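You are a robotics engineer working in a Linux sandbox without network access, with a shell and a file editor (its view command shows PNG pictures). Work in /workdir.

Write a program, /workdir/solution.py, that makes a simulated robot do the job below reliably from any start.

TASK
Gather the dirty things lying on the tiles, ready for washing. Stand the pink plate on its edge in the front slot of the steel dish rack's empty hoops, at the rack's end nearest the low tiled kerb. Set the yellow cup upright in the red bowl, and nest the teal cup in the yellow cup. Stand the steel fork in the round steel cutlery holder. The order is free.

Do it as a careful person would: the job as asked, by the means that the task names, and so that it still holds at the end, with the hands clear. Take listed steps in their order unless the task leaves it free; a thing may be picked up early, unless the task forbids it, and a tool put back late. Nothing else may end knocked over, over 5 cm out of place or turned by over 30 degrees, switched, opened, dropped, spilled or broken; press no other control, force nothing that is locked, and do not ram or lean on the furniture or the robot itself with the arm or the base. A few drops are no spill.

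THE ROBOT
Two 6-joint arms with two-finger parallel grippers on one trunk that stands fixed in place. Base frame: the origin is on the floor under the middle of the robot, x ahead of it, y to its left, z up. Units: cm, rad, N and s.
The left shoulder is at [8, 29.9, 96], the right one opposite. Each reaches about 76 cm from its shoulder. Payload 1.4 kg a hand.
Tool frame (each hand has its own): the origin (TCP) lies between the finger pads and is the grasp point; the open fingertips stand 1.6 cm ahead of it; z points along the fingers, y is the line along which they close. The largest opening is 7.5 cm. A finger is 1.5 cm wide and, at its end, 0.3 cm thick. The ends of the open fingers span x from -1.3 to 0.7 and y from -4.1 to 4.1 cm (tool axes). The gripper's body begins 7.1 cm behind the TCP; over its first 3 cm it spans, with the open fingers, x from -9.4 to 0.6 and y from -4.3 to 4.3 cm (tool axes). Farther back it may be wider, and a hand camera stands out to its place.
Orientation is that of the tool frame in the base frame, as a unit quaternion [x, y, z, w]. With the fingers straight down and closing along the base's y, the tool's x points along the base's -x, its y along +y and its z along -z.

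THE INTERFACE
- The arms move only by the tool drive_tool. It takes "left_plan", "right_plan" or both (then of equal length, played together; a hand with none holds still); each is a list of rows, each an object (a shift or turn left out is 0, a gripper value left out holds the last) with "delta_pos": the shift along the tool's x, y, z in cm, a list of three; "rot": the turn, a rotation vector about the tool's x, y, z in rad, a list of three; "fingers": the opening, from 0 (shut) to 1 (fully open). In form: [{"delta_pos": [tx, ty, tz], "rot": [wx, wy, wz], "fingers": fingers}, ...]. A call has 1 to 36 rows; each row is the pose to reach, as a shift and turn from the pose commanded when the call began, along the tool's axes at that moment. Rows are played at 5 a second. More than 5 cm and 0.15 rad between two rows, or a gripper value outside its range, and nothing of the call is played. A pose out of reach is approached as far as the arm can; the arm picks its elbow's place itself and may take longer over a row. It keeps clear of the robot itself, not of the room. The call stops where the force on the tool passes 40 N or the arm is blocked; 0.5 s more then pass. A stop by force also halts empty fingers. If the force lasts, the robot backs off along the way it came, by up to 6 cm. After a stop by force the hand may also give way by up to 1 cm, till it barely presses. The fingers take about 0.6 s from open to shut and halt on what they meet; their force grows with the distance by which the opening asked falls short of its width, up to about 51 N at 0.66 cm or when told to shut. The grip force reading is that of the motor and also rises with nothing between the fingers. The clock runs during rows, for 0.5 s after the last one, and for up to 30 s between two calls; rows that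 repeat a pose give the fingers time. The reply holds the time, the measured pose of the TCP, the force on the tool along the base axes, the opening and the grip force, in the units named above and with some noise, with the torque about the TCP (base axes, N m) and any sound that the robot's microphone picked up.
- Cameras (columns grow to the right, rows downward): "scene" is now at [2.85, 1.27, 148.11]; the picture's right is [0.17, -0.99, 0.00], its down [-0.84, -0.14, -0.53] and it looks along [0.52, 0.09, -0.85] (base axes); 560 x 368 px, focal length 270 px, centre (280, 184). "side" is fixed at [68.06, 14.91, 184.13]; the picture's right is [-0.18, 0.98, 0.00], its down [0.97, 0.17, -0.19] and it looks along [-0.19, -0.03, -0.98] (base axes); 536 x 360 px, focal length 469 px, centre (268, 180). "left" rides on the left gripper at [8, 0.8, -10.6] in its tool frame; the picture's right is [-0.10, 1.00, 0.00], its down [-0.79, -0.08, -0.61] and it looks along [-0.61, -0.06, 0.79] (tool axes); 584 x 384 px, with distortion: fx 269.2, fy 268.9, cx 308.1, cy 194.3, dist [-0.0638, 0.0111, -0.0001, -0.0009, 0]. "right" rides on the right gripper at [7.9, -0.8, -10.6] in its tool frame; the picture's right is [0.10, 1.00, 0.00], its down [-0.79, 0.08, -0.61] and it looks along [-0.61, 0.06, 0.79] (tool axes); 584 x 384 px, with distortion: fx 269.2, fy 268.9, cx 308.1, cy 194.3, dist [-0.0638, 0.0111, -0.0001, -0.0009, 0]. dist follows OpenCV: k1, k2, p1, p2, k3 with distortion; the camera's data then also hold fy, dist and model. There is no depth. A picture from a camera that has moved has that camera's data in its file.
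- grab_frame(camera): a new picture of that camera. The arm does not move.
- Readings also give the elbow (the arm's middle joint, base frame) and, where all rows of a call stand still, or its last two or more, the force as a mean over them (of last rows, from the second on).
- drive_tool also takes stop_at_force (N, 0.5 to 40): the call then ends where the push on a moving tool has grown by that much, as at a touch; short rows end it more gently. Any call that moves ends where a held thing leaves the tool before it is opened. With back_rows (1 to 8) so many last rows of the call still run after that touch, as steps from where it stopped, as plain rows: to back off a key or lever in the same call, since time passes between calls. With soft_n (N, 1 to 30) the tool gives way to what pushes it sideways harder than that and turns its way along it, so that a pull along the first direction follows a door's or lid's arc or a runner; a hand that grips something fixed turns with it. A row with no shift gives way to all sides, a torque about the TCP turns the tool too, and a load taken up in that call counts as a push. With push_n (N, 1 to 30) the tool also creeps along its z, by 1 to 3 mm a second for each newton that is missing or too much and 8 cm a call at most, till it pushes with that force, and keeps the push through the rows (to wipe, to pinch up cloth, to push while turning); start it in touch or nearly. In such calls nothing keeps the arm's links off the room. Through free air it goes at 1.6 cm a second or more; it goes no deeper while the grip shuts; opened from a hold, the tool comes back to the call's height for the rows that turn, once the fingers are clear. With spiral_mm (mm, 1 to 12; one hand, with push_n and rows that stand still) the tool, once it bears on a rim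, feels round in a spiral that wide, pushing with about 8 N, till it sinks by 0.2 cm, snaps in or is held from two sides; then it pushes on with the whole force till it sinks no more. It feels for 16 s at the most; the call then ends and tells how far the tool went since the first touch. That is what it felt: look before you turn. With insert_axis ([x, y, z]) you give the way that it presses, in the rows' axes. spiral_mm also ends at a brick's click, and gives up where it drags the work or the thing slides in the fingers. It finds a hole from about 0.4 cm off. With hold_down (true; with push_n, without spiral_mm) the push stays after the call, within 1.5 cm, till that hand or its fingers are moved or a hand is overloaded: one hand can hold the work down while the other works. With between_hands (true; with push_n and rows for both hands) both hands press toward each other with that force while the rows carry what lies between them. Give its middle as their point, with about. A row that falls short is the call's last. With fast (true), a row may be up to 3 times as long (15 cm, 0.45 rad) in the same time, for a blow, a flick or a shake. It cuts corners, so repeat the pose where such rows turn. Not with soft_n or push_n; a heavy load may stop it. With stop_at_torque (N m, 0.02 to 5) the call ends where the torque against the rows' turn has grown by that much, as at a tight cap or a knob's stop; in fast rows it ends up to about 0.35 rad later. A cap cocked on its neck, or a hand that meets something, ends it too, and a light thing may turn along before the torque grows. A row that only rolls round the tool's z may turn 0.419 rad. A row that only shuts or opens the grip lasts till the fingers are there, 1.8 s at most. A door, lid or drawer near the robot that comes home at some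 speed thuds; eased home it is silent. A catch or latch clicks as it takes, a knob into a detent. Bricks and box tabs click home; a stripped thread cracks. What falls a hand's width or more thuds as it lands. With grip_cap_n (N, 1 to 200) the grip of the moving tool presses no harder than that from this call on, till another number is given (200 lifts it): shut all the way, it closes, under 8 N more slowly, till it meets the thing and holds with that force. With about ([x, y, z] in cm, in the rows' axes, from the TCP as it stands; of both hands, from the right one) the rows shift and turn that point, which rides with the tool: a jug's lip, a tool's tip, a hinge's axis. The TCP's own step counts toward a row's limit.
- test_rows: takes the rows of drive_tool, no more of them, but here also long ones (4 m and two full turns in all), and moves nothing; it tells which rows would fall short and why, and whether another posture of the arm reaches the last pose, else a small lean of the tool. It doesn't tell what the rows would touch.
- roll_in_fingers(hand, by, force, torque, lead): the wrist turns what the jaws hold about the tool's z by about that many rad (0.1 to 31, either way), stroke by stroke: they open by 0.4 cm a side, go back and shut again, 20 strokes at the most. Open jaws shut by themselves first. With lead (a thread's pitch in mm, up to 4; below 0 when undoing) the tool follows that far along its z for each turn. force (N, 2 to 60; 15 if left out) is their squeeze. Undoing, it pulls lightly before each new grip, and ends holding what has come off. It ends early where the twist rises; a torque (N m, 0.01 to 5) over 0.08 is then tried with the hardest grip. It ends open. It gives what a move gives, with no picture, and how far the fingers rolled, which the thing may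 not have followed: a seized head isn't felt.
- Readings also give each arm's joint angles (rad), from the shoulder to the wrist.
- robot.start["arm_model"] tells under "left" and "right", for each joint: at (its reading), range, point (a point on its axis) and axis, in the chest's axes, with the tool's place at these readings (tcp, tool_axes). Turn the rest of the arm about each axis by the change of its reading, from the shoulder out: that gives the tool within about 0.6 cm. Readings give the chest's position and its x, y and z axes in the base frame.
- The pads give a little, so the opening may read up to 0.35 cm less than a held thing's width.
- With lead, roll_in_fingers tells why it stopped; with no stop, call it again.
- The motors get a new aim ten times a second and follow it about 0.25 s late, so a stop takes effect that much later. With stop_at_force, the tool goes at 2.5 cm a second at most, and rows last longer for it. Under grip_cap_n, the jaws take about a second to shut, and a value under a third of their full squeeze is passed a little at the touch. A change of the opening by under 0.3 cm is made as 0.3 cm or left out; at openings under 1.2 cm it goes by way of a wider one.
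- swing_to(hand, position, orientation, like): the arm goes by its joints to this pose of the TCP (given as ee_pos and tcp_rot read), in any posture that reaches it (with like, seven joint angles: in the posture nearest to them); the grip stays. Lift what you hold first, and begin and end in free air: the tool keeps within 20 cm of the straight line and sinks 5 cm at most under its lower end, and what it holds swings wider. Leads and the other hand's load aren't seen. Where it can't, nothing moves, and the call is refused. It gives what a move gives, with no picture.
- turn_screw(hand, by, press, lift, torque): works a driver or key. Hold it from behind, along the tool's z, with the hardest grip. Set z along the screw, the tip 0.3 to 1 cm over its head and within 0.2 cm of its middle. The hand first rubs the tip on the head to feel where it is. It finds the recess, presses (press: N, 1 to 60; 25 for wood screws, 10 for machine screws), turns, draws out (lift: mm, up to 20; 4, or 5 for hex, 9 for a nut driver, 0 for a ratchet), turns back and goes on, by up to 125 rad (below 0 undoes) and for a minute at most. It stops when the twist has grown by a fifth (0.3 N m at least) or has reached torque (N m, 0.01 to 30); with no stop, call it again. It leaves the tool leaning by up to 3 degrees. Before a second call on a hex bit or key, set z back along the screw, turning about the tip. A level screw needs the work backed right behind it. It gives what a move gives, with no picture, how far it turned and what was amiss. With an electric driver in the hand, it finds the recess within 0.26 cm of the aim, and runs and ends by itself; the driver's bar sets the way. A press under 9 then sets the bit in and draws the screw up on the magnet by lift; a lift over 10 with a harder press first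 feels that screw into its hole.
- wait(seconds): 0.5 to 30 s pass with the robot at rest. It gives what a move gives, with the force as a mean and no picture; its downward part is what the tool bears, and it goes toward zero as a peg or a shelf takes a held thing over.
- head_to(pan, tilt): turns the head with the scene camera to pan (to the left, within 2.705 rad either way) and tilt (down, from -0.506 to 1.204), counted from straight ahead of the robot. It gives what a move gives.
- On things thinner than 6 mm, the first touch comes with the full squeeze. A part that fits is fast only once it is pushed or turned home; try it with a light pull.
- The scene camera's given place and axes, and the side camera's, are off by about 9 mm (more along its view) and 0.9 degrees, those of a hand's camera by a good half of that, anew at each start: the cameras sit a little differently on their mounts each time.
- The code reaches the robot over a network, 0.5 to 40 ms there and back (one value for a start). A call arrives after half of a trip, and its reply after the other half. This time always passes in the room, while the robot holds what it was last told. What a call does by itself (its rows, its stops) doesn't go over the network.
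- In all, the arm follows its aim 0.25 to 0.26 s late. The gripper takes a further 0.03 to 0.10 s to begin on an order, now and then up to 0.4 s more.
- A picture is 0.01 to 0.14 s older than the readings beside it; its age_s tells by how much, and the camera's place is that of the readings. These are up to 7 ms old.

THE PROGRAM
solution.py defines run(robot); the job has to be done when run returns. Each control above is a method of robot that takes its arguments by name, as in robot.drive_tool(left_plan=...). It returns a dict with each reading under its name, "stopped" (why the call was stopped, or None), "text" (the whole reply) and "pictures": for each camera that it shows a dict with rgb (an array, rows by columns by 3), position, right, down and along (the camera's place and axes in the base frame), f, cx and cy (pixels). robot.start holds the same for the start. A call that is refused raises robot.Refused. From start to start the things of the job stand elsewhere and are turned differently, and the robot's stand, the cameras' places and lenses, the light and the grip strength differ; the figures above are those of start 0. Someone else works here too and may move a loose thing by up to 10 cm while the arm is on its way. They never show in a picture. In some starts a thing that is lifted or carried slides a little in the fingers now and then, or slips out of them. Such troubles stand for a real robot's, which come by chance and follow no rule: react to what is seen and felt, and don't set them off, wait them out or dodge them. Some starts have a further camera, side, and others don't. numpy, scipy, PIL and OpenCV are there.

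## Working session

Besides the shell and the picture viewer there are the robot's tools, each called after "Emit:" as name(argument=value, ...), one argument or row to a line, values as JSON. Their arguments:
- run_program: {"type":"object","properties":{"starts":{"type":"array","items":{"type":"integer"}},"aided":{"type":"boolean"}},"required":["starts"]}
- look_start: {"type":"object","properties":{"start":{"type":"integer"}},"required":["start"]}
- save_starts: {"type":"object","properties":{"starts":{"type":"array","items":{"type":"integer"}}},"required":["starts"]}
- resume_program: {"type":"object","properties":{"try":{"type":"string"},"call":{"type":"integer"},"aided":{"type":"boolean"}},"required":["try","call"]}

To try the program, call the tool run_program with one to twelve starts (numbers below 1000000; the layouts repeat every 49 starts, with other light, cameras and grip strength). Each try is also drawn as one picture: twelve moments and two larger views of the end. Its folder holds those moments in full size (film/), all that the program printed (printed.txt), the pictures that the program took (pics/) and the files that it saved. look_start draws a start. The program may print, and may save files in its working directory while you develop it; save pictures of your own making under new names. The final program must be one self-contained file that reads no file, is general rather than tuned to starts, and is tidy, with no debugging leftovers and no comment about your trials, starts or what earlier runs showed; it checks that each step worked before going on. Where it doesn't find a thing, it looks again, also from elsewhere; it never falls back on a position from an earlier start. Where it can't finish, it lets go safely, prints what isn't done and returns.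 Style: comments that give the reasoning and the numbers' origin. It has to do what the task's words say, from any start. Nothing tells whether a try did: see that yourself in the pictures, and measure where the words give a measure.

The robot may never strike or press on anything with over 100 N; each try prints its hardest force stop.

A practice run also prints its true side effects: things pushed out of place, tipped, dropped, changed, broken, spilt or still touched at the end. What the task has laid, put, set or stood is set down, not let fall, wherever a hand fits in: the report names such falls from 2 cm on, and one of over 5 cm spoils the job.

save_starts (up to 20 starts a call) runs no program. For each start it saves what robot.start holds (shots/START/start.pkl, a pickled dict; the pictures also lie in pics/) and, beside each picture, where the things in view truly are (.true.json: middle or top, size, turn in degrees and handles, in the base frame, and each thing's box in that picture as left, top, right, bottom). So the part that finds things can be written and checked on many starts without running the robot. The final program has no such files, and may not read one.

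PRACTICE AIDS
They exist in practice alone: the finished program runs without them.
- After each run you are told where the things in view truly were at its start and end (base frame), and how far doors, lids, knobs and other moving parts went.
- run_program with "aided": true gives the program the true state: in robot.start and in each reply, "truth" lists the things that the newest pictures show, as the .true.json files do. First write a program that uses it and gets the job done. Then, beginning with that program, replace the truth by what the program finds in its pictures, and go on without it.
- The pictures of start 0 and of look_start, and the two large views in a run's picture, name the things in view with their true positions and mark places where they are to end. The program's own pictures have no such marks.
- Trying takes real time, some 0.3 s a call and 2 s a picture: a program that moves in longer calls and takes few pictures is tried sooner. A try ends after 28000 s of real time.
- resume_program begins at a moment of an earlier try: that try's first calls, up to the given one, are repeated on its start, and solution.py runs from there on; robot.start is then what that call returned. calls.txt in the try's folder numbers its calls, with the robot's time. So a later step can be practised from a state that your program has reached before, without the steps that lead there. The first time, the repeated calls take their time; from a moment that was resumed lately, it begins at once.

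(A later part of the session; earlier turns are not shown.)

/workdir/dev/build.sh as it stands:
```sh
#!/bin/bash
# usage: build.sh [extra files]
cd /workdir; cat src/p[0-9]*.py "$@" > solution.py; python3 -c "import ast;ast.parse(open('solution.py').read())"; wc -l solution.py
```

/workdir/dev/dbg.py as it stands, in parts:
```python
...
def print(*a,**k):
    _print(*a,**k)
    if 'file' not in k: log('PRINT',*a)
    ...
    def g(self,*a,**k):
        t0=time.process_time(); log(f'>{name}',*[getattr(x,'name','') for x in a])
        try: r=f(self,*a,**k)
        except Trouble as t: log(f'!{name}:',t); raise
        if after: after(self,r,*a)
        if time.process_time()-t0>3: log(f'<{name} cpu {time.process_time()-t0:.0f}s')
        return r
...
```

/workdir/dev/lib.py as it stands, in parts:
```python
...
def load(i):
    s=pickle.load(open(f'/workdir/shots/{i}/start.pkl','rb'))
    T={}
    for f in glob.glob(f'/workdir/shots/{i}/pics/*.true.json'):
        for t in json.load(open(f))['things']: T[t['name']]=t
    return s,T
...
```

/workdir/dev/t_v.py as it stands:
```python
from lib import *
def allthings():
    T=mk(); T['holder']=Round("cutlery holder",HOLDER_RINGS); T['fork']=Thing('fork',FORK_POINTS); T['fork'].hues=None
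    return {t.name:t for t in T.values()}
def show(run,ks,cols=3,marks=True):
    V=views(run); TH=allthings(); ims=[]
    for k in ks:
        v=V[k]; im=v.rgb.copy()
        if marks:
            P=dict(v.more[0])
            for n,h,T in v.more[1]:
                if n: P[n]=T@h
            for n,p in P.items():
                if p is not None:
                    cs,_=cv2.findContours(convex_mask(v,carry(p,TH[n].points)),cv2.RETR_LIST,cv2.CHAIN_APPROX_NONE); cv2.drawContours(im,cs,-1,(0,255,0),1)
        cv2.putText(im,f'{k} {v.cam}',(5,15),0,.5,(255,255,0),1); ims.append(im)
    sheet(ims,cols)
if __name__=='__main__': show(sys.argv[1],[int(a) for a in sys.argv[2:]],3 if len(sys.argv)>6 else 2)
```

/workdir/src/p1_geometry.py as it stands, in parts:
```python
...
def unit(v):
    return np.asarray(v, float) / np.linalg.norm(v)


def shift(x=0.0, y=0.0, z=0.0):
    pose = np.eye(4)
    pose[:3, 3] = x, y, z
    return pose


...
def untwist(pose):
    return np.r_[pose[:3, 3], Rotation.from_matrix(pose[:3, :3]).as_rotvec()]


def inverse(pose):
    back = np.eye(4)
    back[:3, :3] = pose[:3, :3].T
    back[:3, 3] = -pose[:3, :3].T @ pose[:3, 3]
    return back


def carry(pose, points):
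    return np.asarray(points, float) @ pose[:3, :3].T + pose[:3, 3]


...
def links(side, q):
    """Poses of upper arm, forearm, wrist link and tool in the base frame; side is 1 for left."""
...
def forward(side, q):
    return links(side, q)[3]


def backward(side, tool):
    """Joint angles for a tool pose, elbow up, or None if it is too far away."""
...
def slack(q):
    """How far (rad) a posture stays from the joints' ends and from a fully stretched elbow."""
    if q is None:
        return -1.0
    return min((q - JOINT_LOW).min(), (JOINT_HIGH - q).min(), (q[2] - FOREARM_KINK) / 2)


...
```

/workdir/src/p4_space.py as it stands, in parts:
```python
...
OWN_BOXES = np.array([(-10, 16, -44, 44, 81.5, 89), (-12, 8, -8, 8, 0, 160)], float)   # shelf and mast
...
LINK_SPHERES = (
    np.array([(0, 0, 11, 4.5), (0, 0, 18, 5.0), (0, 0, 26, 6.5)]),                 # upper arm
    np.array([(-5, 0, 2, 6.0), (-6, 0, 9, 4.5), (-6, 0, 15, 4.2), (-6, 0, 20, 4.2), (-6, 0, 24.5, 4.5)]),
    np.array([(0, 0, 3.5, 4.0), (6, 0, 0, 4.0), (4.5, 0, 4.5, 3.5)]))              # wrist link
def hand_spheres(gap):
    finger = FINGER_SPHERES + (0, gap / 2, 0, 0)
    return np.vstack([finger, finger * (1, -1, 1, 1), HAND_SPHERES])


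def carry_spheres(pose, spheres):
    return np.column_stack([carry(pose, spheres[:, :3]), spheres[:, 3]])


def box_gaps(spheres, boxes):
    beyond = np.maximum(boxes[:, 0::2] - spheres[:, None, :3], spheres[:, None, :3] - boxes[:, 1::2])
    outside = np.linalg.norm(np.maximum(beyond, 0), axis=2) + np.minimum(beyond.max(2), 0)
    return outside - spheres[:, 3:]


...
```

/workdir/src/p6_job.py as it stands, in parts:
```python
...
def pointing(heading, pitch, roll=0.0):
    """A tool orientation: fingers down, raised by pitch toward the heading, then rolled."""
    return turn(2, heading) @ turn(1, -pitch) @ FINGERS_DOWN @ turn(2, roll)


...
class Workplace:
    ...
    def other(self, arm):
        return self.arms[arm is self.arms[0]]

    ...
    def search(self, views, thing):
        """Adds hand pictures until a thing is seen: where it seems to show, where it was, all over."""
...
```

Emit:
resume_program(
  try="019_start88",
  call=15,
  aided=true,
)

```text
start 88: the program ran to its end; ended at 475 s after 187 calls; force stops 0; side effects: none; picture: runs/022_start88/film.png
truly, at the start (base frame, cm): pink plate middle [50.8, 6.3, 76.7], turned -97.0 degrees; left front plate slot top [76.1, -1.2, 84.5], turned -97.0 degrees; yellow cup middle [46.8, -13.5, 79.0], turned -99.0 degrees; dirty bowl top [28.6, 16.3, 76.0], turned 145.0 degrees; teal cup middle [36.1, -8.4, 79.0], turned -107.0 degrees; dirty cup top [46.8, -13.5, 75.6], turned -99.0 degrees; fork middle [20.5, -18.4, 76.1], turned 79.0 degrees; red bowl middle [28.6, 16.3, 78.2], turned 145.0 degrees; steel spoon holder middle [42.3, -26.3, 80.8], turned -8.0 degrees
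truly, at the end (base frame, cm): pink plate middle [76.5, -1.8, 95.1], turned -105.0 degrees; left front plate slot top [76.1, -1.2, 84.5], turned -97.0 degrees; yellow cup middle [65.3, -18.4, 79.3], turned -80.0 degrees; dirty bowl top [28.6, 16.3, 76.0], turned 145.0 degrees; teal cup middle [37.7, -7.3, 79.0], turned -141.0 degrees; dirty cup top [65.4, -18.1, 75.9], turned -80.0 degrees; fork middle [44.2, -25.6, 83.4], turned -172.0 degrees; spoon holder top [42.4, -26.3, 75.4], turned -7.0 degrees; steel wok turner middle [42.3, -56.6, 85.1], turned -164.0 degrees; big wash pot middle [33.0, -59.3, 81.3], turned -110.0 degrees; steel spoon holder middle [42.4, -26.3, 80.8], turned -7.0 degrees; red bowl middle [28.6, 16.3, 78.2], turned 145.0 degrees; white soap tub middle [29.3, -88.5, 107.6], turned 11.0 degrees
yellow cup: the fingers missed the yellow cup
yellow cup: the fingers missed the yellow cup
yellow cup: no arm can take the yellow cup and bring it to its place
fork: the fingertips do not get down to the tiles
fork: the fingertips do not get down to the tiles
fork: the fingertips do not get down to the tiles
yellow cup: no arm can take the yellow cup and bring it to its place
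yellow cup: no arm can take the yellow cup and bring it to its place
yellow cup: no arm can take the yellow cup and bring it to its place
yellow cup: no arm can take the yellow cup and bring it to its place
yellow cup: no arm can take the yellow cup and bring it to its place
Not done: yellow cup, teal cup
```

```bash
cd /workdir; head -90 runs/022_start88/log.txt | cut -c1-170 | grep -v "bowl\|holder\|fork\|plate"; grep -n "do not get down" -B14 runs/022_start88/log.txt | cut -c1-170 | grep -v "^[0-9]*.[!P]" | head -80
```

```text
>survey
      TRUE yellow cup [-19.29 -16.09  79.  ] tilt 0 yaw -92 [75.0, 83.0] 
      TRUE teal cup [-39.78  -9.89  79.  ] tilt 0 yaw -100 [75.0, 83.0] 
  overview 0
     teal cup ([-39.1, -11.9, 75.0], 3, 0) 
     yellow cup ([-18.3, -18.2, 75.0], -11, 0) 
>set_yellow
>move_cup yellow cup  
   t=44.0 right 16 rows at [-37.36 -13.05  90.32] err [-0.61  0.14  0.62] 0.8 deg F [-4.8 -3.1  1. ] gap 4.0 0.0 slack 0.36  
  look 1 right sd 0.28
   t=48.3 right 16 rows at [-32.66  -5.1   89.67] err [ 0.35 -0.08 -0.02] 0.8 deg F [-7.6 -5.2 -1.2] gap 4.0 0.1 slack 0.18  
  look 2 right sd 0.19
   t=52.0 right 15 rows at [-44.37 -24.23  88.42] err [-0.01  0.41 -0.43] 1.1 deg F [2.4 1.8 0.5] gap 4.0 0.1 slack 0.77  
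  look 3 right sd 0.19
>reach_for right yellow cup 
   t=54.7 right 9 rows at [-23.68 -14.19  87.37] err [-0.31 -0.37  0.87] 1.1 deg F [1.6 0.6 0.6] gap 5.51 0.0 slack 0.53  
  look 4 right sd 0.18
>refit  yellow cup
     -> [-18.92 -18.16  75.75] -11
   t=55.7 right 2 rows at [-22.96 -14.55  85.65] err [-0.19  0.25  0.13] 0.4 deg F [-7.9 -5.2  0.5] gap 5.51 0.0 slack 0.52  
   t=56.4 right 1 rows at [-22.68 -14.85  85.52] err [ 0.08 -0.04 -0.01] 0.3 deg F [-1.7 -1.2  0.6] gap 5.51 0.1 slack 0.52  
   t=57.6 right 3 rows at [-20.79 -15.96  83.49] err [0.36 0.25 0.34] 0.9 deg F [3.9 2.7 0.5] gap 5.51 0.0 slack 0.52  
   t=60.9 fingers 0 -> 0.0 10.0 [-20.87 -16.04  83.09] F [0.5 1.2 0.3]  
!move_cup: the fingers missed the yellow cup
!set_yellow: the fingers missed the yellow cup
PRINT yellow cup: the fingers missed the yellow cup
>recover
>let_go right 
   t=62.0 fingers 2.5 -> 2.5 0.1 [-20.85 -16.03  83.14] F [-2.7 -1.7  1. ]  
>back_out right
   t=63.6 right 5 rows at [-24.27 -14.5   86.41] err [ 0.28 -0.29 -1.08] 1.1 deg F [ 5.9  3.8 -1.3] gap 2.5 0.0 slack 0.54  
   t=64.3 right 1 rows at [-24.77 -14.23  87.34] err [-0.21 -0.02 -0.15] 0.7 deg F [ 0.9  0.  -1.4] gap 2.5 0.0 slack 0.54  
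>survey
   t=69.0 right 20 rows at [-49.93 -49.   102.17] err [-0.42  0.15  0.27] 1.1 deg F [-0.4 -0.1 -0.4] gap 2.5 0.1 slack 0.09  
      TRUE yellow cup [-13.88 -19.17  79.  ] tilt 0 yaw -87 [75.0, 83.0] 
  overview 5
>look_at  
   t=73.8 right 20 rows at [-21.83 -27.53  95.64] err [-0.12 -0.18  0.32] 1.1 deg F [3.1 0.4 1.7] gap 2.5 0.0 slack 0.67  
  look 6 right sd 0.16
   t=79.8 right 20 rows at [-48.75 -49.13 101.85] err [ 0.54 -0.04 -0.05] 0.9 deg F [ 3.2 -1.7  3.1] gap 2.5 0.0 slack 0.09  
     teal cup ([-39.2, -12.0, 75.0], 7, 0) 
     yellow cup ([-13.2, -21.3, 75.4], -13, 3) 
>set_yellow
>move_cup yellow cup  
>reach_for right yellow cup 
   t=86.7 right 14 rows at [-18.44 -25.23  87.94] err [-0.16 -0.41  0.73] 1.0 deg F [-3.  -0.3  1. ] gap 5.51 0.2 slack 0.80  
  look 7 right sd 0.17
>refit  yellow cup
     -> [-13.7  -21.14  75.64] -12
   t=88.1 right 3 rows at [-17.63 -23.96  85.23] err [-0.19 -0.01 -0.41] 0.6 deg F [-8.8  0.   1.7] gap 5.51 0.1 slack 0.78  
   t=88.9 right 1 rows at [-17.35 -23.82  85.53] err [ 0.09  0.12 -0.1 ] 0.4 deg F [-3.5 -0.5  0.5] gap 5.51 0.0 slack 0.78  
   t=90.0 right 3 rows at [-16.09 -22.69  83.21] err [-0.31  0.08  0.05] 0.6 deg F [-4.  -1.5  2.1] gap 5.51 0.0 slack 0.75  
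   t=93.9 fingers 0 -> 0.19 27.4 [-15.89 -22.63  83.19] F [-4.3 -0.6  0.4]  
!move_cup: the fingers missed the yellow cup
!set_yellow: the fingers missed the yellow cup
PRINT yellow cup: the fingers missed the yellow cup
>recover
>let_go right 
   t=95.0 fingers 2.69 -> 2.69 0.1 [-15.82 -22.62  83.26] F [-3.9 -0.6  1.1]  
>back_out right
   t=96.5 right 5 rows at [-19.12 -23.63  87.18] err [ 0.34  0.32 -0.67] 0.3 deg F [ 6.   0.8 -0.7] gap 2.69 0.1 slack 0.81  
   t=97.3 right 1 rows at [-19.56 -24.    87.87] err [-0.11 -0.05  0.02] 0.3 deg F [ 7.1  1.1 -0.1] gap 2.69 0.0 slack 0.81  
>survey
   t=100.6 right 14 rows at [-49.22 -49.33 102.  ] err [ 0.06 -0.21  0.08] 0.7 deg F [ 3.7 -0.7  0.5] gap 2.69 0.1 slack 0.07  
      TRUE yellow cup [ -9.59 -16.34  79.3 ] tilt 7 yaw -73 [74.7, 83.8] 
  overview 8
>look_at  
   t=105.3 right 20 rows at [-18.61 -25.17  95.74] err [-0.28 -0.44  0.42] 0.4 deg F [-7.6 -2.2 -1.4] gap 2.69 0.0 slack 0.56  
  look 9 right sd 0.14
   t=110.9 right 20 rows at [-48.51 -49.09 101.47] err [ 0.68  0.02 -0.44] 1.0 deg F [ 4.6 -2.8  2.2] gap 2.69 0.1 slack 0.11  
     teal cup ([-39.2, -12.0, 75.0], 6, 0) 
     yellow cup ([-8.6, -18.3, 75.0], -11, 0) 
>set_yellow
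>move_cup yellow cup  
183-     yellow cup ([-8.6, -17.9, 75.2], 15, 7) 
184-     pink plate ([1.7, -0.8, 95.3], -35, 87) PLACED
185-     cutlery holder ([-30.4, -29.0, 75.0], 0, 0) 
186-     fork ([-53.5, -24.5, 75.0], 85, 0) 
187->stand_fork
188->move_fork   
189->reach_for left fork 
190-   t=224.0 left 33 rows at [-53.11 -17.1   83.16] err [-0.2   0.23 -0.1 ] 0.8 deg F [-2.7  4.9  2.3] gap 3.33 0.0 slack 0.91  
191-  look 23 left sd 0.16
192->refit  fork
193-     -> [-53.22 -23.95  74.99] 85
194-   t=226.0 left 6 rows at [-53.05 -22.42  78.8 ] err [ 0.04 -0.03 -0.06] 0.2 deg F [-2.5  6.2  2.3] gap 3.33 0.1 slack 0.83  
195-   t=227.2 left 4 rows at [-52.98 -22.69  77.29] err [ 0.11 -0.29  1.63] 0.4 deg F [-0.2  2.4  1.7] gap 3.33 0.0 slack 0.83  ["left hand out of reach, approached as f
196-   t=227.9 left 3 rows at [-52.98 -22.69  77.29] err [ 0.11 -0.29  1.63] 0.4 deg F [0.2 1.2 2.5] gap 3.33 0.0 slack 0.83  ["left hand out of reach, approached as far 
--
216-     cutlery holder ([-30.4, -29.0, 75.0], 0, 0) 
217-     fork ([-53.2, -23.8, 75.0], 86, 0) 
218->stand_fork
219->move_fork   
220->reach_for right fork 
221-   t=255.3 right 12 rows at [-52.45 -22.31  83.81] err [ 0.47 -0.13  0.17] 0.6 deg F [ 2.7 -0.6 -0.1] gap 5.08 0.2 slack 0.47  
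222-  look 26 right sd 0.15
223->refit  fork
224-     -> [-53.2  -23.61  74.99] 86
225-   t=256.9 right 4 rows at [-52.59 -22.    80.73] err [ 0.32 -0.03  1.48] 0.5 deg F [ 1.1 -1.3  2.1] gap 5.08 0.0 slack 0.41  ["right hand out of reach, approached as
226-   t=257.6 right 2 rows at [-52.59 -22.    80.73] err [ 0.32 -0.03  1.48] 0.5 deg F [ 0.3 -1.1  2.1] gap 5.08 0.2 slack 0.41  ["right hand out of reach, approached as
227-   t=258.3 right 2 rows at [-52.59 -22.    80.73] err [ 0.32 -0.03  1.48] 0.5 deg F [ 0.1 -0.8  1.4] gap 5.08 0.1 slack 0.41  ["right hand out of reach, approached as
228-   t=259.1 right 2 rows at [-52.59 -22.    80.73] err [ 0.32 -0.03  1.48] 0.5 deg F [ 0.  -2.5  2.9] gap 5.08 0.0 slack 0.41  ["right hand out of reach, approached as
229-   t=259.8 right 6 rows at [-52.59 -22.    80.73] err [ 0.32 -0.03  4.68] 0.5 deg F [ 0.3 -2.1  2.1] gap 5.08 0.1 slack 0.41  ["right hand out of reach, approached as
--
247-     cutlery holder ([-30.4, -29.0, 75.0], 0, 0) 
248-     fork ([-53.2, -23.7, 75.0], 86, 0) 
249->stand_fork
250->move_fork   
251->reach_for right fork 
252-   t=281.8 right 12 rows at [-52.11 -22.32  84.06] err [ 0.77 -0.26  0.41] 0.8 deg F [ 4.4 -2.2  0.7] gap 5.08 0.0 slack 0.49  
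253-  look 29 right sd 0.12
254->refit  fork
255-     -> [-53.2  -23.54  74.99] 85
256-   t=283.4 right 5 rows at [-52.76 -21.91  80.98] err [0.14 0.01 1.73] 0.5 deg F [ 0.3 -1.6  2. ] gap 5.08 0.1 slack 0.41  ["right hand out of reach, approached as fa
257-   t=284.1 right 2 rows at [-52.75 -21.9   81.  ] err [0.16 0.01 1.75] 0.6 deg F [ 0.4 -2.   1.5] gap 5.08 0.2 slack 0.41  ["right hand out of reach, approached as fa
258-   t=284.8 right 2 rows at [-52.75 -21.9   81.  ] err [0.16 0.01 1.75] 0.6 deg F [ 0.7 -1.2  2. ] gap 5.08 0.2 slack 0.41  ["right hand out of reach, approached as fa
259-   t=285.6 right 2 rows at [-52.75 -21.9   81.  ] err [0.16 0.01 1.75] 0.6 deg F [-0.2 -2.1  1.7] gap 5.08 0.1 slack 0.41  ["right hand out of reach, approached as fa
260-   t=286.3 right 7 rows at [-52.72 -21.93  80.91] err [ 0.18 -0.02  4.86] 0.5 deg F [0.2 1.2 2.1] gap 5.08 0.0 slack 0.41  ["right hand out of reach, approached as fa
```

```bash
cd /workdir; grep -h "out of reach" runs/*/log.txt | sed 's/.*\["//; s/.*\[\x27//' | sed 's/row[s]* [0-9, to-]*/row N/g' | sort | uniq -c | sort -rn | cut -c1-400 | head; grep -c "out of reach" runs/*/log.txt | grep -v ":0"; cd dev; python3 t_v.py 022_start88 4 6 7 9 5 8
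```

```text
      4 right hand out of reach, approached as far as the arm can: row N(row N: the arm would meet the robot's body; short by 0.7 cm and 0.0 rad)"]
      3 right hand out of reach, approached as far as the arm can: row N(row N: joint 4 at its end (1 is at the shoulder); short by 0.5 cm and 0.052 rad)']
      2 right hand out of reach, approached as far as the arm can: row N(row N: the arm would meet the robot's body; short by 0.9 cm and 0.0 rad)"]
      2 right hand out of reach, approached as far as the arm can: row N(row N: the arm would meet the robot's body; short by 0.8 cm and 0.0 rad)"]
      2 right hand out of reach, approached as far as the arm can: row N(row N: the arm can't take that pose from this posture; short by 0.0 cm and 0.07 rad)"]
      2 right hand out of reach, approached as far as the arm can: row N(row N: joint 4 at its end (1 is at the shoulder); short by 0.8 cm and 0.105 rad)']
      2 right hand out of reach, approached as far as the arm can: row N(row N: joint 4 at its end (1 is at the shoulder); short by 0.3 cm and 0.035 rad)']
      2 left hand out of reach, approached as far as the arm can: row N(row N: the arm would meet the robot's body; short by 0.7 cm and 0.0 rad)"]
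      2 left hand out of reach, approached as far as the arm can: row N(row N: the arm would meet the robot's body; short by 0.6 cm and 0.0 rad)"]
      2 left hand out of reach, approached as far as the arm can: row N(row N: the arm can't take that pose from this posture; short by 0.0 cm and 0.07 rad)"]
runs/008_start1/log.txt:1
runs/014_start63/log.txt:1
runs/014_start71/log.txt:1
runs/014_start80/log.txt:1
runs/015_start14/log.txt:1
runs/015_start31/log.txt:10
runs/017_start14/log.txt:1
runs/020_start88/log.txt:4
runs/022_start88/log.txt:12
```

View /workdir/m0.png

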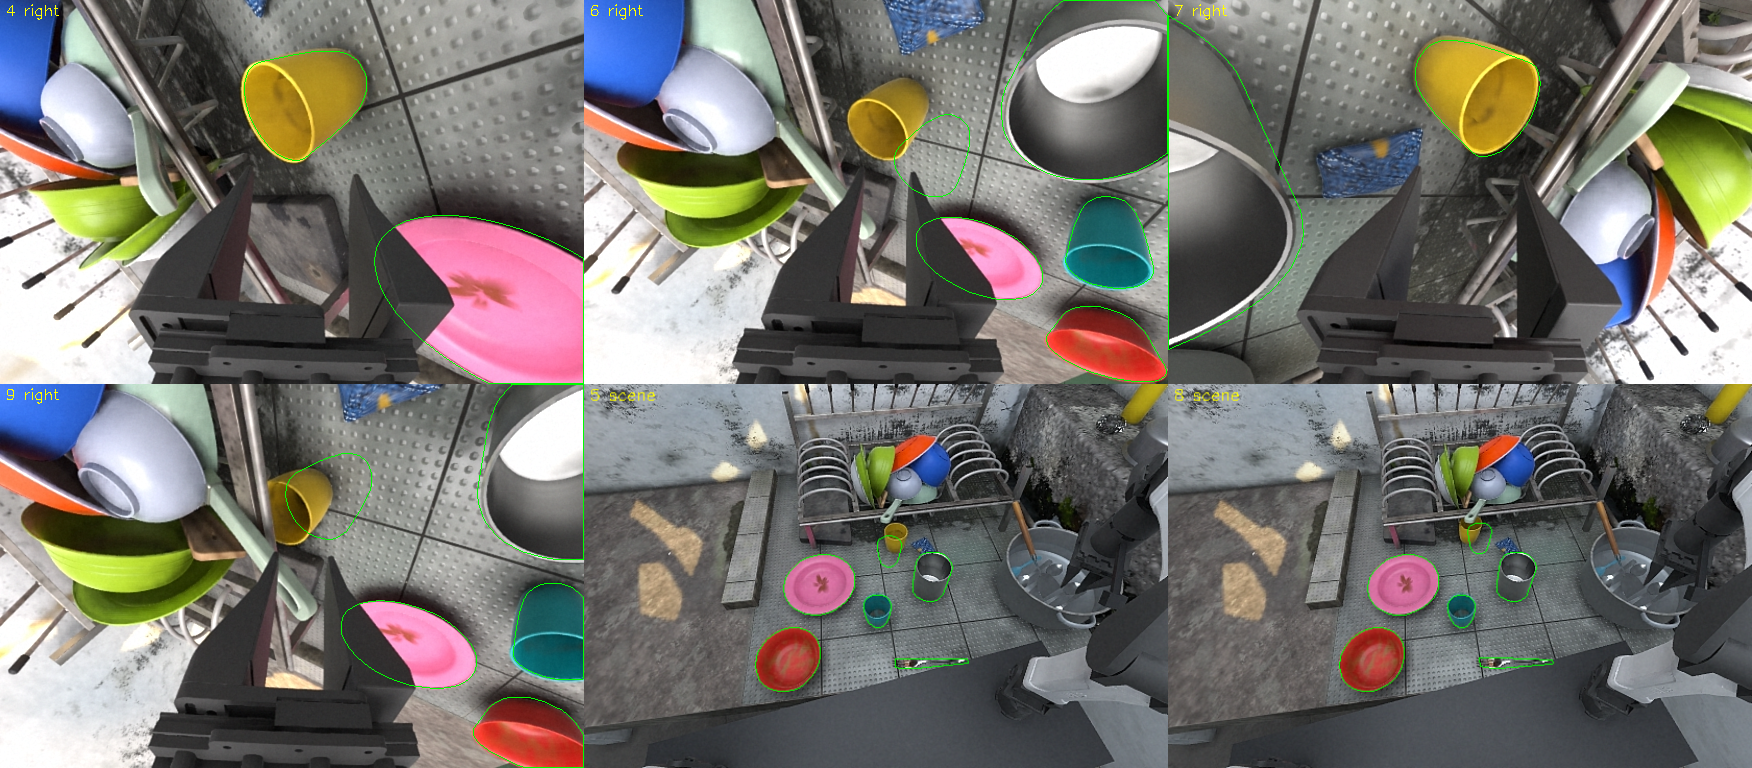

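```bash
cd /workdir; cat > dev/e_guard.py <<'E'


import pickle
def run(robot):
    rng=np.random.default_rng(0); out=[]; r=robot.start
    def cl(side,q):
        *fr,tool=links(side,q)
        s=np.vstack([carry_spheres(tool,hand_spheres(7.5))]+[carry_spheres(f,s) for f,s in zip(fr[1:],LINK_SPHERES[1:])])
        return box_gaps(s,OWN_BOXES).min()
    for name,side in (('left',1),('right',-1)):
        q0=np.delete(r[name+'_joint angles'],2); T0=forward(side,q0); n=0
        while n<150:
            R=pointing(rng.uniform(-3.2,3.2),rng.uniform(0,1.1),rng.uniform(-3.2,3.2))
            p=np.array([42,rng.uniform(-45,45),rng.uniform(76,86)]); d=np.array([-1.,0,0])
            if n%5==4: p=np.array([rng.uniform(0,25),side*72,rng.uniform(76,86)]); d=np.array([0,-side,0.])
            L=[]
            for s in np.arange(0,45,.3):
                P=shift(*p+d*s)@R; q=backward(side,P)
                if slack(q)<.1:
                    L=[]; continue
                L.append((P,q))
                if cl(side,q)<-2.5: break
            else: continue
            if len(L)<28: continue
            L=L[-28:]; pre=[q0+(L[0][1]-q0)*k/9 for k in range(1,9)]
            if min(cl(side,q) for q in pre)<5: continue
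            poses=[forward(side,q) for q in pre]+[l[0] for l in L]; six=[untwist(inverse(T0)@P) for P in poses]
            if max(np.linalg.norm(s[3:]) for s in six)>2.9: continue
            try: t=robot.test_rows(**{name+'_plan':[dict(delta_pos=s[:3].tolist(),rot=s[3:].tolist()) for s in six]})['text']
            except robot.Refused as e: t='REF '+str(e)
            out.append((side,poses,t)); n+=1
    pickle.dump(out,open('guard.pkl','wb'))
    for o in out[:3]: print(o[2][:700])
E
dev/build.sh dev/e_guard.py
```

```text
1986 solution.py
```

Emit:
run_program(
  starts=[1],
  aided=true,
)

```text
start 1: the program ran to its end; ended at 12 s after 300 calls; force stops 0; side effects: none; picture: runs/023_start1/film.png
truly, at the start (base frame, cm): pink plate middle [49.1, 15.3, 76.7], turned -1.0 degrees; left front plate slot top [75.4, 11.5, 84.5], turned -86.0 degrees; yellow cup middle [49.0, -10.8, 79.0], turned -73.0 degrees; dirty bowl top [24.5, 21.1, 76.0], turned 96.0 degrees; teal cup middle [38.6, -5.5, 79.0], turned 5.0 degrees; dirty cup top [49.0, -10.8, 75.6], turned -73.0 degrees; fork middle [24.9, -14.4, 76.1], turned 134.0 degrees; spoon holder top [47.0, -23.2, 75.4], turned 1.0 degrees; steel spoon holder middle [47.0, -23.2, 80.8], turned 1.0 degrees; red bowl middle [24.5, 21.1, 78.2], turned 96.0 degrees; steel wok turner middle [53.0, -49.5, 85.1], turned -153.0 degrees; big wash pot middle [44.5, -53.9, 81.3], turned -99.0 degrees; blue scouring sponge middle [62.0, -20.8, 75.9]; small white bowl middle [77.3, -14.0, 92.6], turned 15.0 degrees; mint green pan middle [76.0, -13.5, 88.8], turned 157.0 degrees
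truly, at the end (base frame, cm): pink plate middle [49.1, 15.3, 76.7], turned -1.0 degrees; left front plate slot top [75.4, 11.5, 84.5], turned -86.0 degrees; yellow cup middle [49.0, -10.8, 79.0], turned -73.0 degrees; dirty bowl top [24.5, 21.1, 76.0], turned 96.0 degrees; teal cup middle [38.6, -5.5, 79.0], turned 5.0 degrees; dirty cup top [49.0, -10.8, 75.6], turned -73.0 degrees; fork middle [24.9, -14.4, 76.1], turned 134.0 degrees; spoon holder top [47.0, -23.2, 75.4], turned 1.0 degrees; steel spoon holder middle [47.0, -23.2, 80.8], turned 1.0 degrees; red bowl middle [24.5, 21.1, 78.2], turned 96.0 degrees; steel wok turner middle [53.0, -49.5, 85.1], turned -153.0 degrees; big wash pot middle [44.5, -53.9, 81.3], turned -99.0 degrees; blue scouring sponge middle [62.0, -20.8, 75.9]; small white bowl middle [77.3, -14.0, 92.6], turned 15.0 degrees; mint green pan middle [76.0, -13.5, 88.8], turned 157.0 degrees
left hand would fall short: row 26, 27, 28, 29, 30, 31, 32, 33, 34, 35, 36 (row 26: the arm would meet the robot's body; short by 0.5 cm and 0.0 rad; no clear posture reaches the last pose from here)
left hand would fall short: row 27, 28, 29, 30, 31, 32, 33, 34, 35, 36 (row 27: the arm would meet the robot's body; short by 0.5 cm and 0.0 rad; no clear posture reaches the last pose from here; it does with the tool turned by [-0.419, 0.227, -0.209] rad about the base axes)
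left hand would fall short: row 25, 26, 27, 28, 29, 30, 31, 32, 33, 34, 35, 36 (row 25: the arm would meet the robot's body; short by 0.3 cm and 0.0 rad; no clear posture reaches the last pose from here)
```

```bash
cd /workdir/dev; cat > t_guard.py <<'E'
from lib import *
import re,collections
G=pickle.load(open('/workdir/runs/023_start1/guard.pkl','rb')); D=[]; other=collections.Counter()
for side,poses,t in G:
    m=re.search(r'\(row (\d+): ([^;]*); short by ([\d.]+) cm and ([\d.]+)',t)
    if not m or "robot's body" not in m[2] or int(m[1])<10: other[(m[2][:40],int(m[1])<10) if m else t[:50]]+=1; continue
    k=int(m[1])-1; d=unit(poses[-1][:3,3]-poses[-2][:3,3]); P=shift(*-d*float(m[3]))@poses[k]; D.append((side,P,backward(side,P),d))
def parts(side,q):
    *fr,tool=links(side,q)
    return np.vstack([carry_spheres(tool,hand_spheres(7.5))]+[carry_spheres(f,s) for f,s in zip(fr[1:],LINK_SPHERES[1:])])
if __name__=='__main__':
    print(other,len(D)); by=collections.defaultdict(list)
    for side,P,q,d in D:
        S=parts(side,q); g=box_gaps(S,OWN_BOXES); i,b=np.unravel_index(g.argmin(),g.shape)
        c=S[i,:3]; n=unit(c-np.clip(c,OWN_BOXES[b,0::2],OWN_BOXES[b,1::2])+1e-9)
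        by[(b,'xyz'[np.abs(n).argmax()]+'-+'[int(n[np.abs(n).argmax()]>0)],'fing' if i<20 else 'slide' if i<29 else 'motor' if i<31 else 'cam' if i<34 else f'link{i}')].append(g.min())
    for k in sorted(by): print(k,len(by[k]),np.percentile(by[k],(0,10,50,90,100)))
E
python3 t_guard.py
```

```text
Counter({'every row is in reach': 30, ('the arm would meet the other arm', True): 3, ('the arm would meet the other arm', False): 1}) 266
(np.int64(0), 'x+', 'cam') 42 [-2.39 -1.85 -0.91 -0.06  1.69]
(np.int64(0), 'x+', 'fing') 152 [-2.13 -0.97  0.22  0.94  1.97]
(np.int64(0), 'x+', 'link38') 1 [-0.1 -0.1 -0.1 -0.1 -0.1]
(np.int64(0), 'x+', 'link39') 2 [-1.52 -1.51 -1.5  -1.48 -1.48]
(np.int64(0), 'x+', 'motor') 4 [-2.01 -1.81 -1.05 -0.3  -0.1 ]
(np.int64(0), 'x+', 'slide') 1 [-1.85 -1.85 -1.85 -1.85 -1.85]
(np.int64(0), 'x-', 'cam') 1 [-1.99 -1.99 -1.99 -1.99 -1.99]
(np.int64(0), 'y+', 'fing') 22 [-1.24 -1.09 -0.74 -0.35 -0.05]
(np.int64(0), 'y-', 'cam') 1 [-1.66 -1.66 -1.66 -1.66 -1.66]
(np.int64(0), 'y-', 'fing') 20 [-1.37 -1.1  -0.65 -0.09  0.23]
(np.int64(0), 'z+', 'cam') 1 [-0.22 -0.22 -0.22 -0.22 -0.22]
(np.int64(0), 'z+', 'fing') 12 [-1.29 -1.22 -0.83 -0.54 -0.25]
(np.int64(0), 'z+', 'motor') 3 [-2.44 -2.26 -1.52 -1.1  -0.99]
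(np.int64(1), 'x+', 'cam') 2 [-1.35 -1.32 -1.21 -1.09 -1.07]
(np.int64(1), 'x+', 'link34') 2 [-1.32 -1.25 -0.95 -0.65 -0.58]
```

```bash
cd /workdir/dev; cat > t_guard2.py <<'E'
from t_guard import *
rows=[]
for side,P,q,d in D:
    S=parts(side,q); g=box_gaps(S,OWN_BOXES); i,b=np.unravel_index(g.argmin(),g.shape)
    if b: continue
    c=S[i,:3]; near=np.clip(c,OWN_BOXES[0,0::2],OWN_BOXES[0,1::2]); n=unit(near-c+1e-9)
    rows.append((g.min(),i,near,P[:3,:3].T@n,carry(inverse(P),near)))
rows.sort(key=lambda r:-r[0])
for r in rows[:40]: print('%.2f'%r[0],*r[1:])
E
python3 t_guard2.py
```

```text
1.97 12 [ 16.  -29.9  81.5] [ 0.91 -0.32  0.28] [ 2.19 -5.43 -1.64]
1.87 11 [ 16.   -16.17  81.5 ] [ 0.68 -0.71  0.19] [ 1.25 -6.08  0.25]
1.80 1 [16.   24.78 81.5 ] [ 0.92  0.36 -0.16] [ 1.88  5.05 -0.74]
1.77 2 [16.   19.03 81.5 ] [0.85 0.44 0.3 ] [ 1.84  5.72 -1.65]
1.69 33 [16.    8.32 88.17] [0.62 0.15 0.77] [11.49  0.68 -8.25]
1.57 1 [ 16.   -28.44  81.5 ] [0.92 0.38 0.11] [ 1.67  5.02 -0.01]
1.46 1 [16.   16.35 81.5 ] [0.72 0.57 0.39] [1.07 5.46 0.65]
1.38 9 [ 16.   -25.98  84.31] [-0.24  0.84  0.49] [-8.52  7.25 -6.05]
1.28 2 [ 16.   -15.04  81.5 ] [0.55 0.77 0.32] [ 0.72  6.27 -1.73]
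1.27 9 [ 16.   -15.23  86.99] [-0.71  0.64  0.3 ] [-9.83  6.59 -6.65]
1.18 10 [16.   19.24 81.5 ] [ 0.99 -0.07 -0.13] [ 1.51 -4.02  0.94]
1.13 9 [16.   22.84 86.47] [-0.38  0.89  0.26] [-8.85  7.18 -6.8 ]
1.06 4 [16.    8.28 81.98] [0.59 0.68 0.44] [ 0.7   6.79 -3.86]
1.05 19 [16.    6.49 87.24] [-0.36 -0.92  0.18] [-8.75 -7.18 -7.01]
1.03 2 [ 16.   -18.6   87.71] [0.99 0.12 0.02] [ 1.52  4.7  -2.46]
1.00 0 [ 16.   -21.51  81.5 ] [0.98 0.17 0.05] [1.33 4.15 1.22]
0.95 10 [ 16.   -37.34  81.5 ] [ 0.84 -0.49  0.25] [ 1.06 -4.61  1.51]
0.89 19 [ 16.   -20.43  82.65] [-0.8  -0.6   0.01] [-9.8  -6.24 -7.47]
0.89 8 [16.   36.12 82.25] [-0.19  0.9   0.38] [-4.91  7.68 -6.47]
0.88 10 [16.    3.47 81.5 ] [ 0.71 -0.68 -0.21] [ 0.82 -4.83  0.85]
0.87 10 [ 16.   -11.79  83.53] [ 0.93 -0.01  0.36] [ 1.13 -3.92  1.64]
0.81 19 [16.   -1.22 83.73] [-0.81 -0.57 -0.13] [-9.76 -6.11 -7.8 ]
0.81 0 [16.    9.48 83.8 ] [0.95 0.22 0.23] [1.09 4.19 1.45]
0.80 10 [16.   16.58 81.5 ] [ 0.83 -0.55  0.14] [ 0.93 -4.61  1.33]
0.80 0 [16.   38.74 83.28] [0.64 0.43 0.64] [0.68 4.45 1.98]
0.79 0 [16.   -4.84 82.9 ] [0.92 0.05 0.4 ] [1.03 3.96 1.67]
0.79 10 [ 16.   -18.97  81.5 ] [ 0.84 -0.48  0.25] [ 0.93 -4.52  1.47]
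0.79 10 [ 16.   -22.75  84.98] [ 0.79 -0.42  0.45] [ 0.87 -4.43  1.72]
0.78 9 [16.    1.2  84.37] [-0.37  0.93  0.03] [-8.67  6.96 -7.42]
0.77 10 [16.   31.24 82.99] [ 0.98 -0.1   0.16] [ 1.1  -4.03  1.35]
0.77 0 [16.   -5.26 82.23] [0.82 0.38 0.43] [0.89 4.38 1.69]
0.75 9 [16.   12.2  85.31] [-0.92  0.39 -0.02] [-9.96  5.66 -7.54]
0.75 10 [16.    3.84 84.18] [ 0.89 -0.39  0.22] [ 0.96 -4.39  1.42]
0.70 13 [ 16.   -21.12  81.5 ] [-0.21 -0.9   0.39] [-3.36 -5.57 -1.83]
0.69 9 [16.   18.48 83.56] [-0.37  0.93 -0.04] [-8.65  6.88 -7.6 ]
0.69 19 [ 16.   -28.9   87.42] [-0.86 -0.52  0.03] [-9.76 -5.93 -7.43]
0.67 9 [16.   15.5  84.98] [-0.37  0.93 -0.02] [-8.64  6.86 -7.54]
0.66 9 [ 16.   -25.38  82.71] [-0.52  0.83 -0.19] [-8.97  6.63 -7.93]
0.65 9 [16.   -3.96 82.55] [-0.39  0.91 -0.1 ] [-8.68  6.81 -7.73]
0.65 9 [16.    8.51 83.41] [-0.94  0.28 -0.18] [-9.92  5.39 -7.91]
```

```bash
cd /workdir/dev; cat > t_guard3.py <<'E'
from t_guard import *
SS=[parts(s,q) for s,P,q,d in D]
grp=np.array([0]*20+[1]*9+[2]*2+[3]*3+[4]*8)
def res(x,full=False):
    B=np.array([(-10,x[0],-x[1],x[1],x[2],x[3]),(-12,x[4],-8,8,0,160)]); m=np.r_[x[5:]][grp]; o=[]
    for S in SS:
        g=box_gaps(S,B).min(1)-m; o.append((g.min(),g.argmin()))
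    o=np.array(o); return o if full else np.r_[o[:,0],.3*(x[5:]-.5)]
r=least_squares(res,np.array([16,44,81.5,89,8,.5,.5,.5,.5,.5]),loss='soft_l1',f_scale=.3); print(r.x)
o=res(r.x,True)
for i in np.unique(o[:,1]): print(int(i),(o[:,1]==i).sum(),np.percentile(o[o[:,1]==i,0],(0,50,100)))
E
python3 t_guard3.py
```

```text
[14.33 41.29 79.96 85.05  5.92  2.16  0.5   1.09  0.73  0.61]
0 28 [-0.24  0.24  0.68]
1 14 [-0.65 -0.1   0.4 ]
2 7 [-0.37 -0.08  0.24]
3 3 [0.04 0.07 0.1 ]
4 19 [-0.42 -0.03  0.34]
5 2 [0.55 0.6  0.65]
6 1 [-0.1 -0.1 -0.1]
7 15 [-1.62 -0.51 -0.01]
8 8 [-0.9  -0.48  0.4 ]
9 23 [-1.1   0.16  1.18]
10 28 [-0.22  0.19  0.38]
11 15 [-0.36 -0.12  0.33]
12 6 [-0.25  0.1   0.34]
13 4 [-0.07  0.14  0.26]
14 13 [-0.43  0.09  0.66]
15 2 [0.49 0.65 0.82]
17 14 [-1.46 -0.67  0.05]
18 9 [-0.86 -0.36  0.73]
19 15 [-1.06  0.26  1.08]
30 3 [-0.13 -0.09  0.48]
33 37 [-0.81  0.    1.05]
```

```bash
cd /workdir; sed -i "s/out=\[\]; r=robot.start/out=[]; r=robot.drive_tool(left_plan=[dict(fingers=0.2)]*2,right_plan=[dict(fingers=0.2)]*2)/; s/hand_spheres(7.5)/hand_spheres(1.5)/; s/<-2.5: break/<-3.5: break/" dev/e_guard.py; dev/build.sh dev/e_guard.py
```

```text
1986 solution.py
```

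Emit:
run_program(
  starts=[1],
  aided=true,
)

```text
start 1: the program ran to its end; ended at 23 s after 301 calls; force stops 0; side effects: none; picture: runs/024_start1/film.png
truly, at the start (base frame, cm): pink plate middle [49.1, 15.3, 76.7], turned -1.0 degrees; left front plate slot top [75.4, 11.5, 84.5], turned -86.0 degrees; yellow cup middle [49.0, -10.8, 79.0], turned -73.0 degrees; dirty bowl top [24.5, 21.1, 76.0], turned 96.0 degrees; teal cup middle [38.6, -5.5, 79.0], turned 5.0 degrees; dirty cup top [49.0, -10.8, 75.6], turned -73.0 degrees; fork middle [24.9, -14.4, 76.1], turned 134.0 degrees; spoon holder top [47.0, -23.2, 75.4], turned 1.0 degrees; steel spoon holder middle [47.0, -23.2, 80.8], turned 1.0 degrees; red bowl middle [24.5, 21.1, 78.2], turned 96.0 degrees; steel wok turner middle [53.0, -49.5, 85.1], turned -153.0 degrees; big wash pot middle [44.5, -53.9, 81.3], turned -99.0 degrees; blue scouring sponge middle [62.0, -20.8, 75.9]; small white bowl middle [77.3, -14.0, 92.6], turned 15.0 degrees; mint green pan middle [76.0, -13.5, 88.8], turned 157.0 degrees
truly, at the end (base frame, cm): pink plate middle [49.1, 15.3, 76.7], turned -1.0 degrees; left front plate slot top [75.4, 11.5, 84.5], turned -86.0 degrees; yellow cup middle [49.0, -10.8, 79.0], turned -73.0 degrees; dirty bowl top [24.5, 21.1, 76.0], turned 96.0 degrees; teal cup middle [38.6, -5.5, 79.0], turned 5.0 degrees; dirty cup top [49.0, -10.8, 75.6], turned -73.0 degrees; fork middle [24.9, -14.4, 76.1], turned 134.0 degrees; spoon holder top [47.0, -23.2, 75.4], turned 1.0 degrees; steel spoon holder middle [47.0, -23.2, 80.8], turned 1.0 degrees; red bowl middle [24.5, 21.1, 78.2], turned 96.0 degrees; steel wok turner middle [53.0, -49.5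, 85.1], turned -153.0 degrees; big wash pot middle [44.5, -53.9, 81.3], turned -99.0 degrees; blue scouring sponge middle [62.0, -20.8, 75.9]; small white bowl middle [77.3, -14.0, 92.6], turned 15.0 degrees; mint green pan middle [76.0, -13.5, 88.8], turned 157.0 degrees
left hand would fall short: row 21, 22, 23, 24, 25, 26, 27, 28, 29, 30, 31, 32, 33, 34, 35, 36 (row 21: the arm would meet the robot's body; short by 0.3 cm and 0.0 rad; no clear posture reaches the last pose from here)
left hand would fall short: row 23, 24, 25, 26, 27, 28, 29, 30, 31, 32, 33, 34, 35, 36 (row 23: the arm would meet the robot's body; short by 0.4 cm and 0.0 rad; no clear posture reaches the last pose from here; it does with the tool turned by [-0.209, 0.454, 0.157] rad about the base axes)
left hand would fall short: row 21, 22, 23, 24, 25, 26, 27, 28, 29, 30, 31, 32, 33, 34, 35, 36 (row 21: the arm would meet the robot's body; short by 0.3 cm and 0.0 rad; no clear posture reaches the last pose from here)
```

```bash
cd /workdir/dev; sed -i "s/023_start1/024_start1/; s/hand_spheres(7.5)/hand_spheres(1.5)/" t_guard.py; python3 t_guard.py; python3 t_guard3.py
```

```text
Counter({'every row is in reach': 17, ('the arm would meet the other arm', True): 2}) 281
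(np.int64(0), 'x+', 'cam') 51 [-3.01 -2.29 -1.07 -0.21  0.83]
(np.int64(0), 'x+', 'fing') 97 [-1.73 -0.8   0.42  0.99  4.47]
(np.int64(0), 'x+', 'link40') 1 [-1.77 -1.77 -1.77 -1.77 -1.77]
(np.int64(0), 'x+', 'motor') 8 [-1.99 -1.48 -0.6   0.04  0.13]
(np.int64(0), 'x+', 'slide') 59 [-1.8  -0.71  0.05  0.63  1.35]
(np.int64(0), 'y+', 'cam') 8 [-2.75 -2.67 -2.08 -1.5  -0.59]
(np.int64(0), 'y+', 'fing') 12 [-0.83 -0.82 -0.52  0.01  0.91]
(np.int64(0), 'y+', 'slide') 5 [-1.19 -0.95 -0.4  -0.07  0.14]
(np.int64(0), 'y-', 'cam') 1 [-2.41 -2.41 -2.41 -2.41 -2.41]
(np.int64(0), 'y-', 'fing') 12 [-1.04 -0.81 -0.28  0.07  0.36]
(np.int64(0), 'y-', 'motor') 1 [-1.33 -1.33 -1.33 -1.33 -1.33]
(np.int64(0), 'y-', 'slide') 10 [-1.54 -1.49 -0.9  -0.48 -0.19]
(np.int64(0), 'z+', 'fing') 4 [-0.55 -0.53 -0.45 -0.15 -0.03]
(np.int64(0), 'z+', 'link38') 1 [-1.06 -1.06 -1.06 -1.06 -1.06]
(np.int64(0), 'z+', 'motor') 4 [-3.14 -2.97 -1.97 -1.31 -1.29]
(np.int64(0), 'z+', 'slide') 2 [-1.47 -1.31 -0.64  0.02  0.18]
(np.int64(0), 'z-', 'fing') 2 [0.99 1.   1.05 1.09 1.1 ]
(np.int64(1), 'x+', 'cam') 2 [-2.54 -2.37 -1.71 -1.04 -0.88]
(np.int64(1), 'x+', 'link34') 1 [-0.03 -0.03 -0.03 -0.03 -0.03]
[14.89 41.79 80.99 85.2   2.19  1.77  1.35  0.87  0.08  0.6 ]
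0 30 [-0.46  0.07  1.75]
1 15 [-0.8  -0.15  1.37]
2 5 [-0.56 -0.17  0.35]
3 2 [-0.06  0.25  0.56]
4 6 [-0.63 -0.37 -0.22]
6 3 [0.36 0.54 0.56]
7 5 [-0.62 -0.51  0.31]
8 3 [-0.24 -0.21 -0.16]
9 9 [0.3  0.82 1.18]
10 42 [-0.4   0.07  3.81]
11 20 [-0.82 -0.23  0.29]
12 5 [-0.55 -0.11  0.03]
13 2 [-0.14  0.08  0.3 ]
14 12 [-0.6  -0.22  0.2 ]
15 3 [0.18 0.38 0.59]
16 1 [0.8 0.8 0.8]
17 5 [-0.59 -0.45  0.31]
19 13 [0.07 0.69 1.03]
20 13 [-0.39  0.16  0.8 ]
22 21 [-0.57  0.02  0.67]
23 2 [-0.46 -0.45 -0.43]
26 4 [-0.73 -0.43 -0.11]
28 1 [-0.26 -0.26 -0.26]
29 1 [-0.15 -0.15 -0.15]
30 5 [-0.27  0.14  0.24]
33 52 [-0.83  0.05  1.  ]
40 1 [0.01 0.01 0.01]
```

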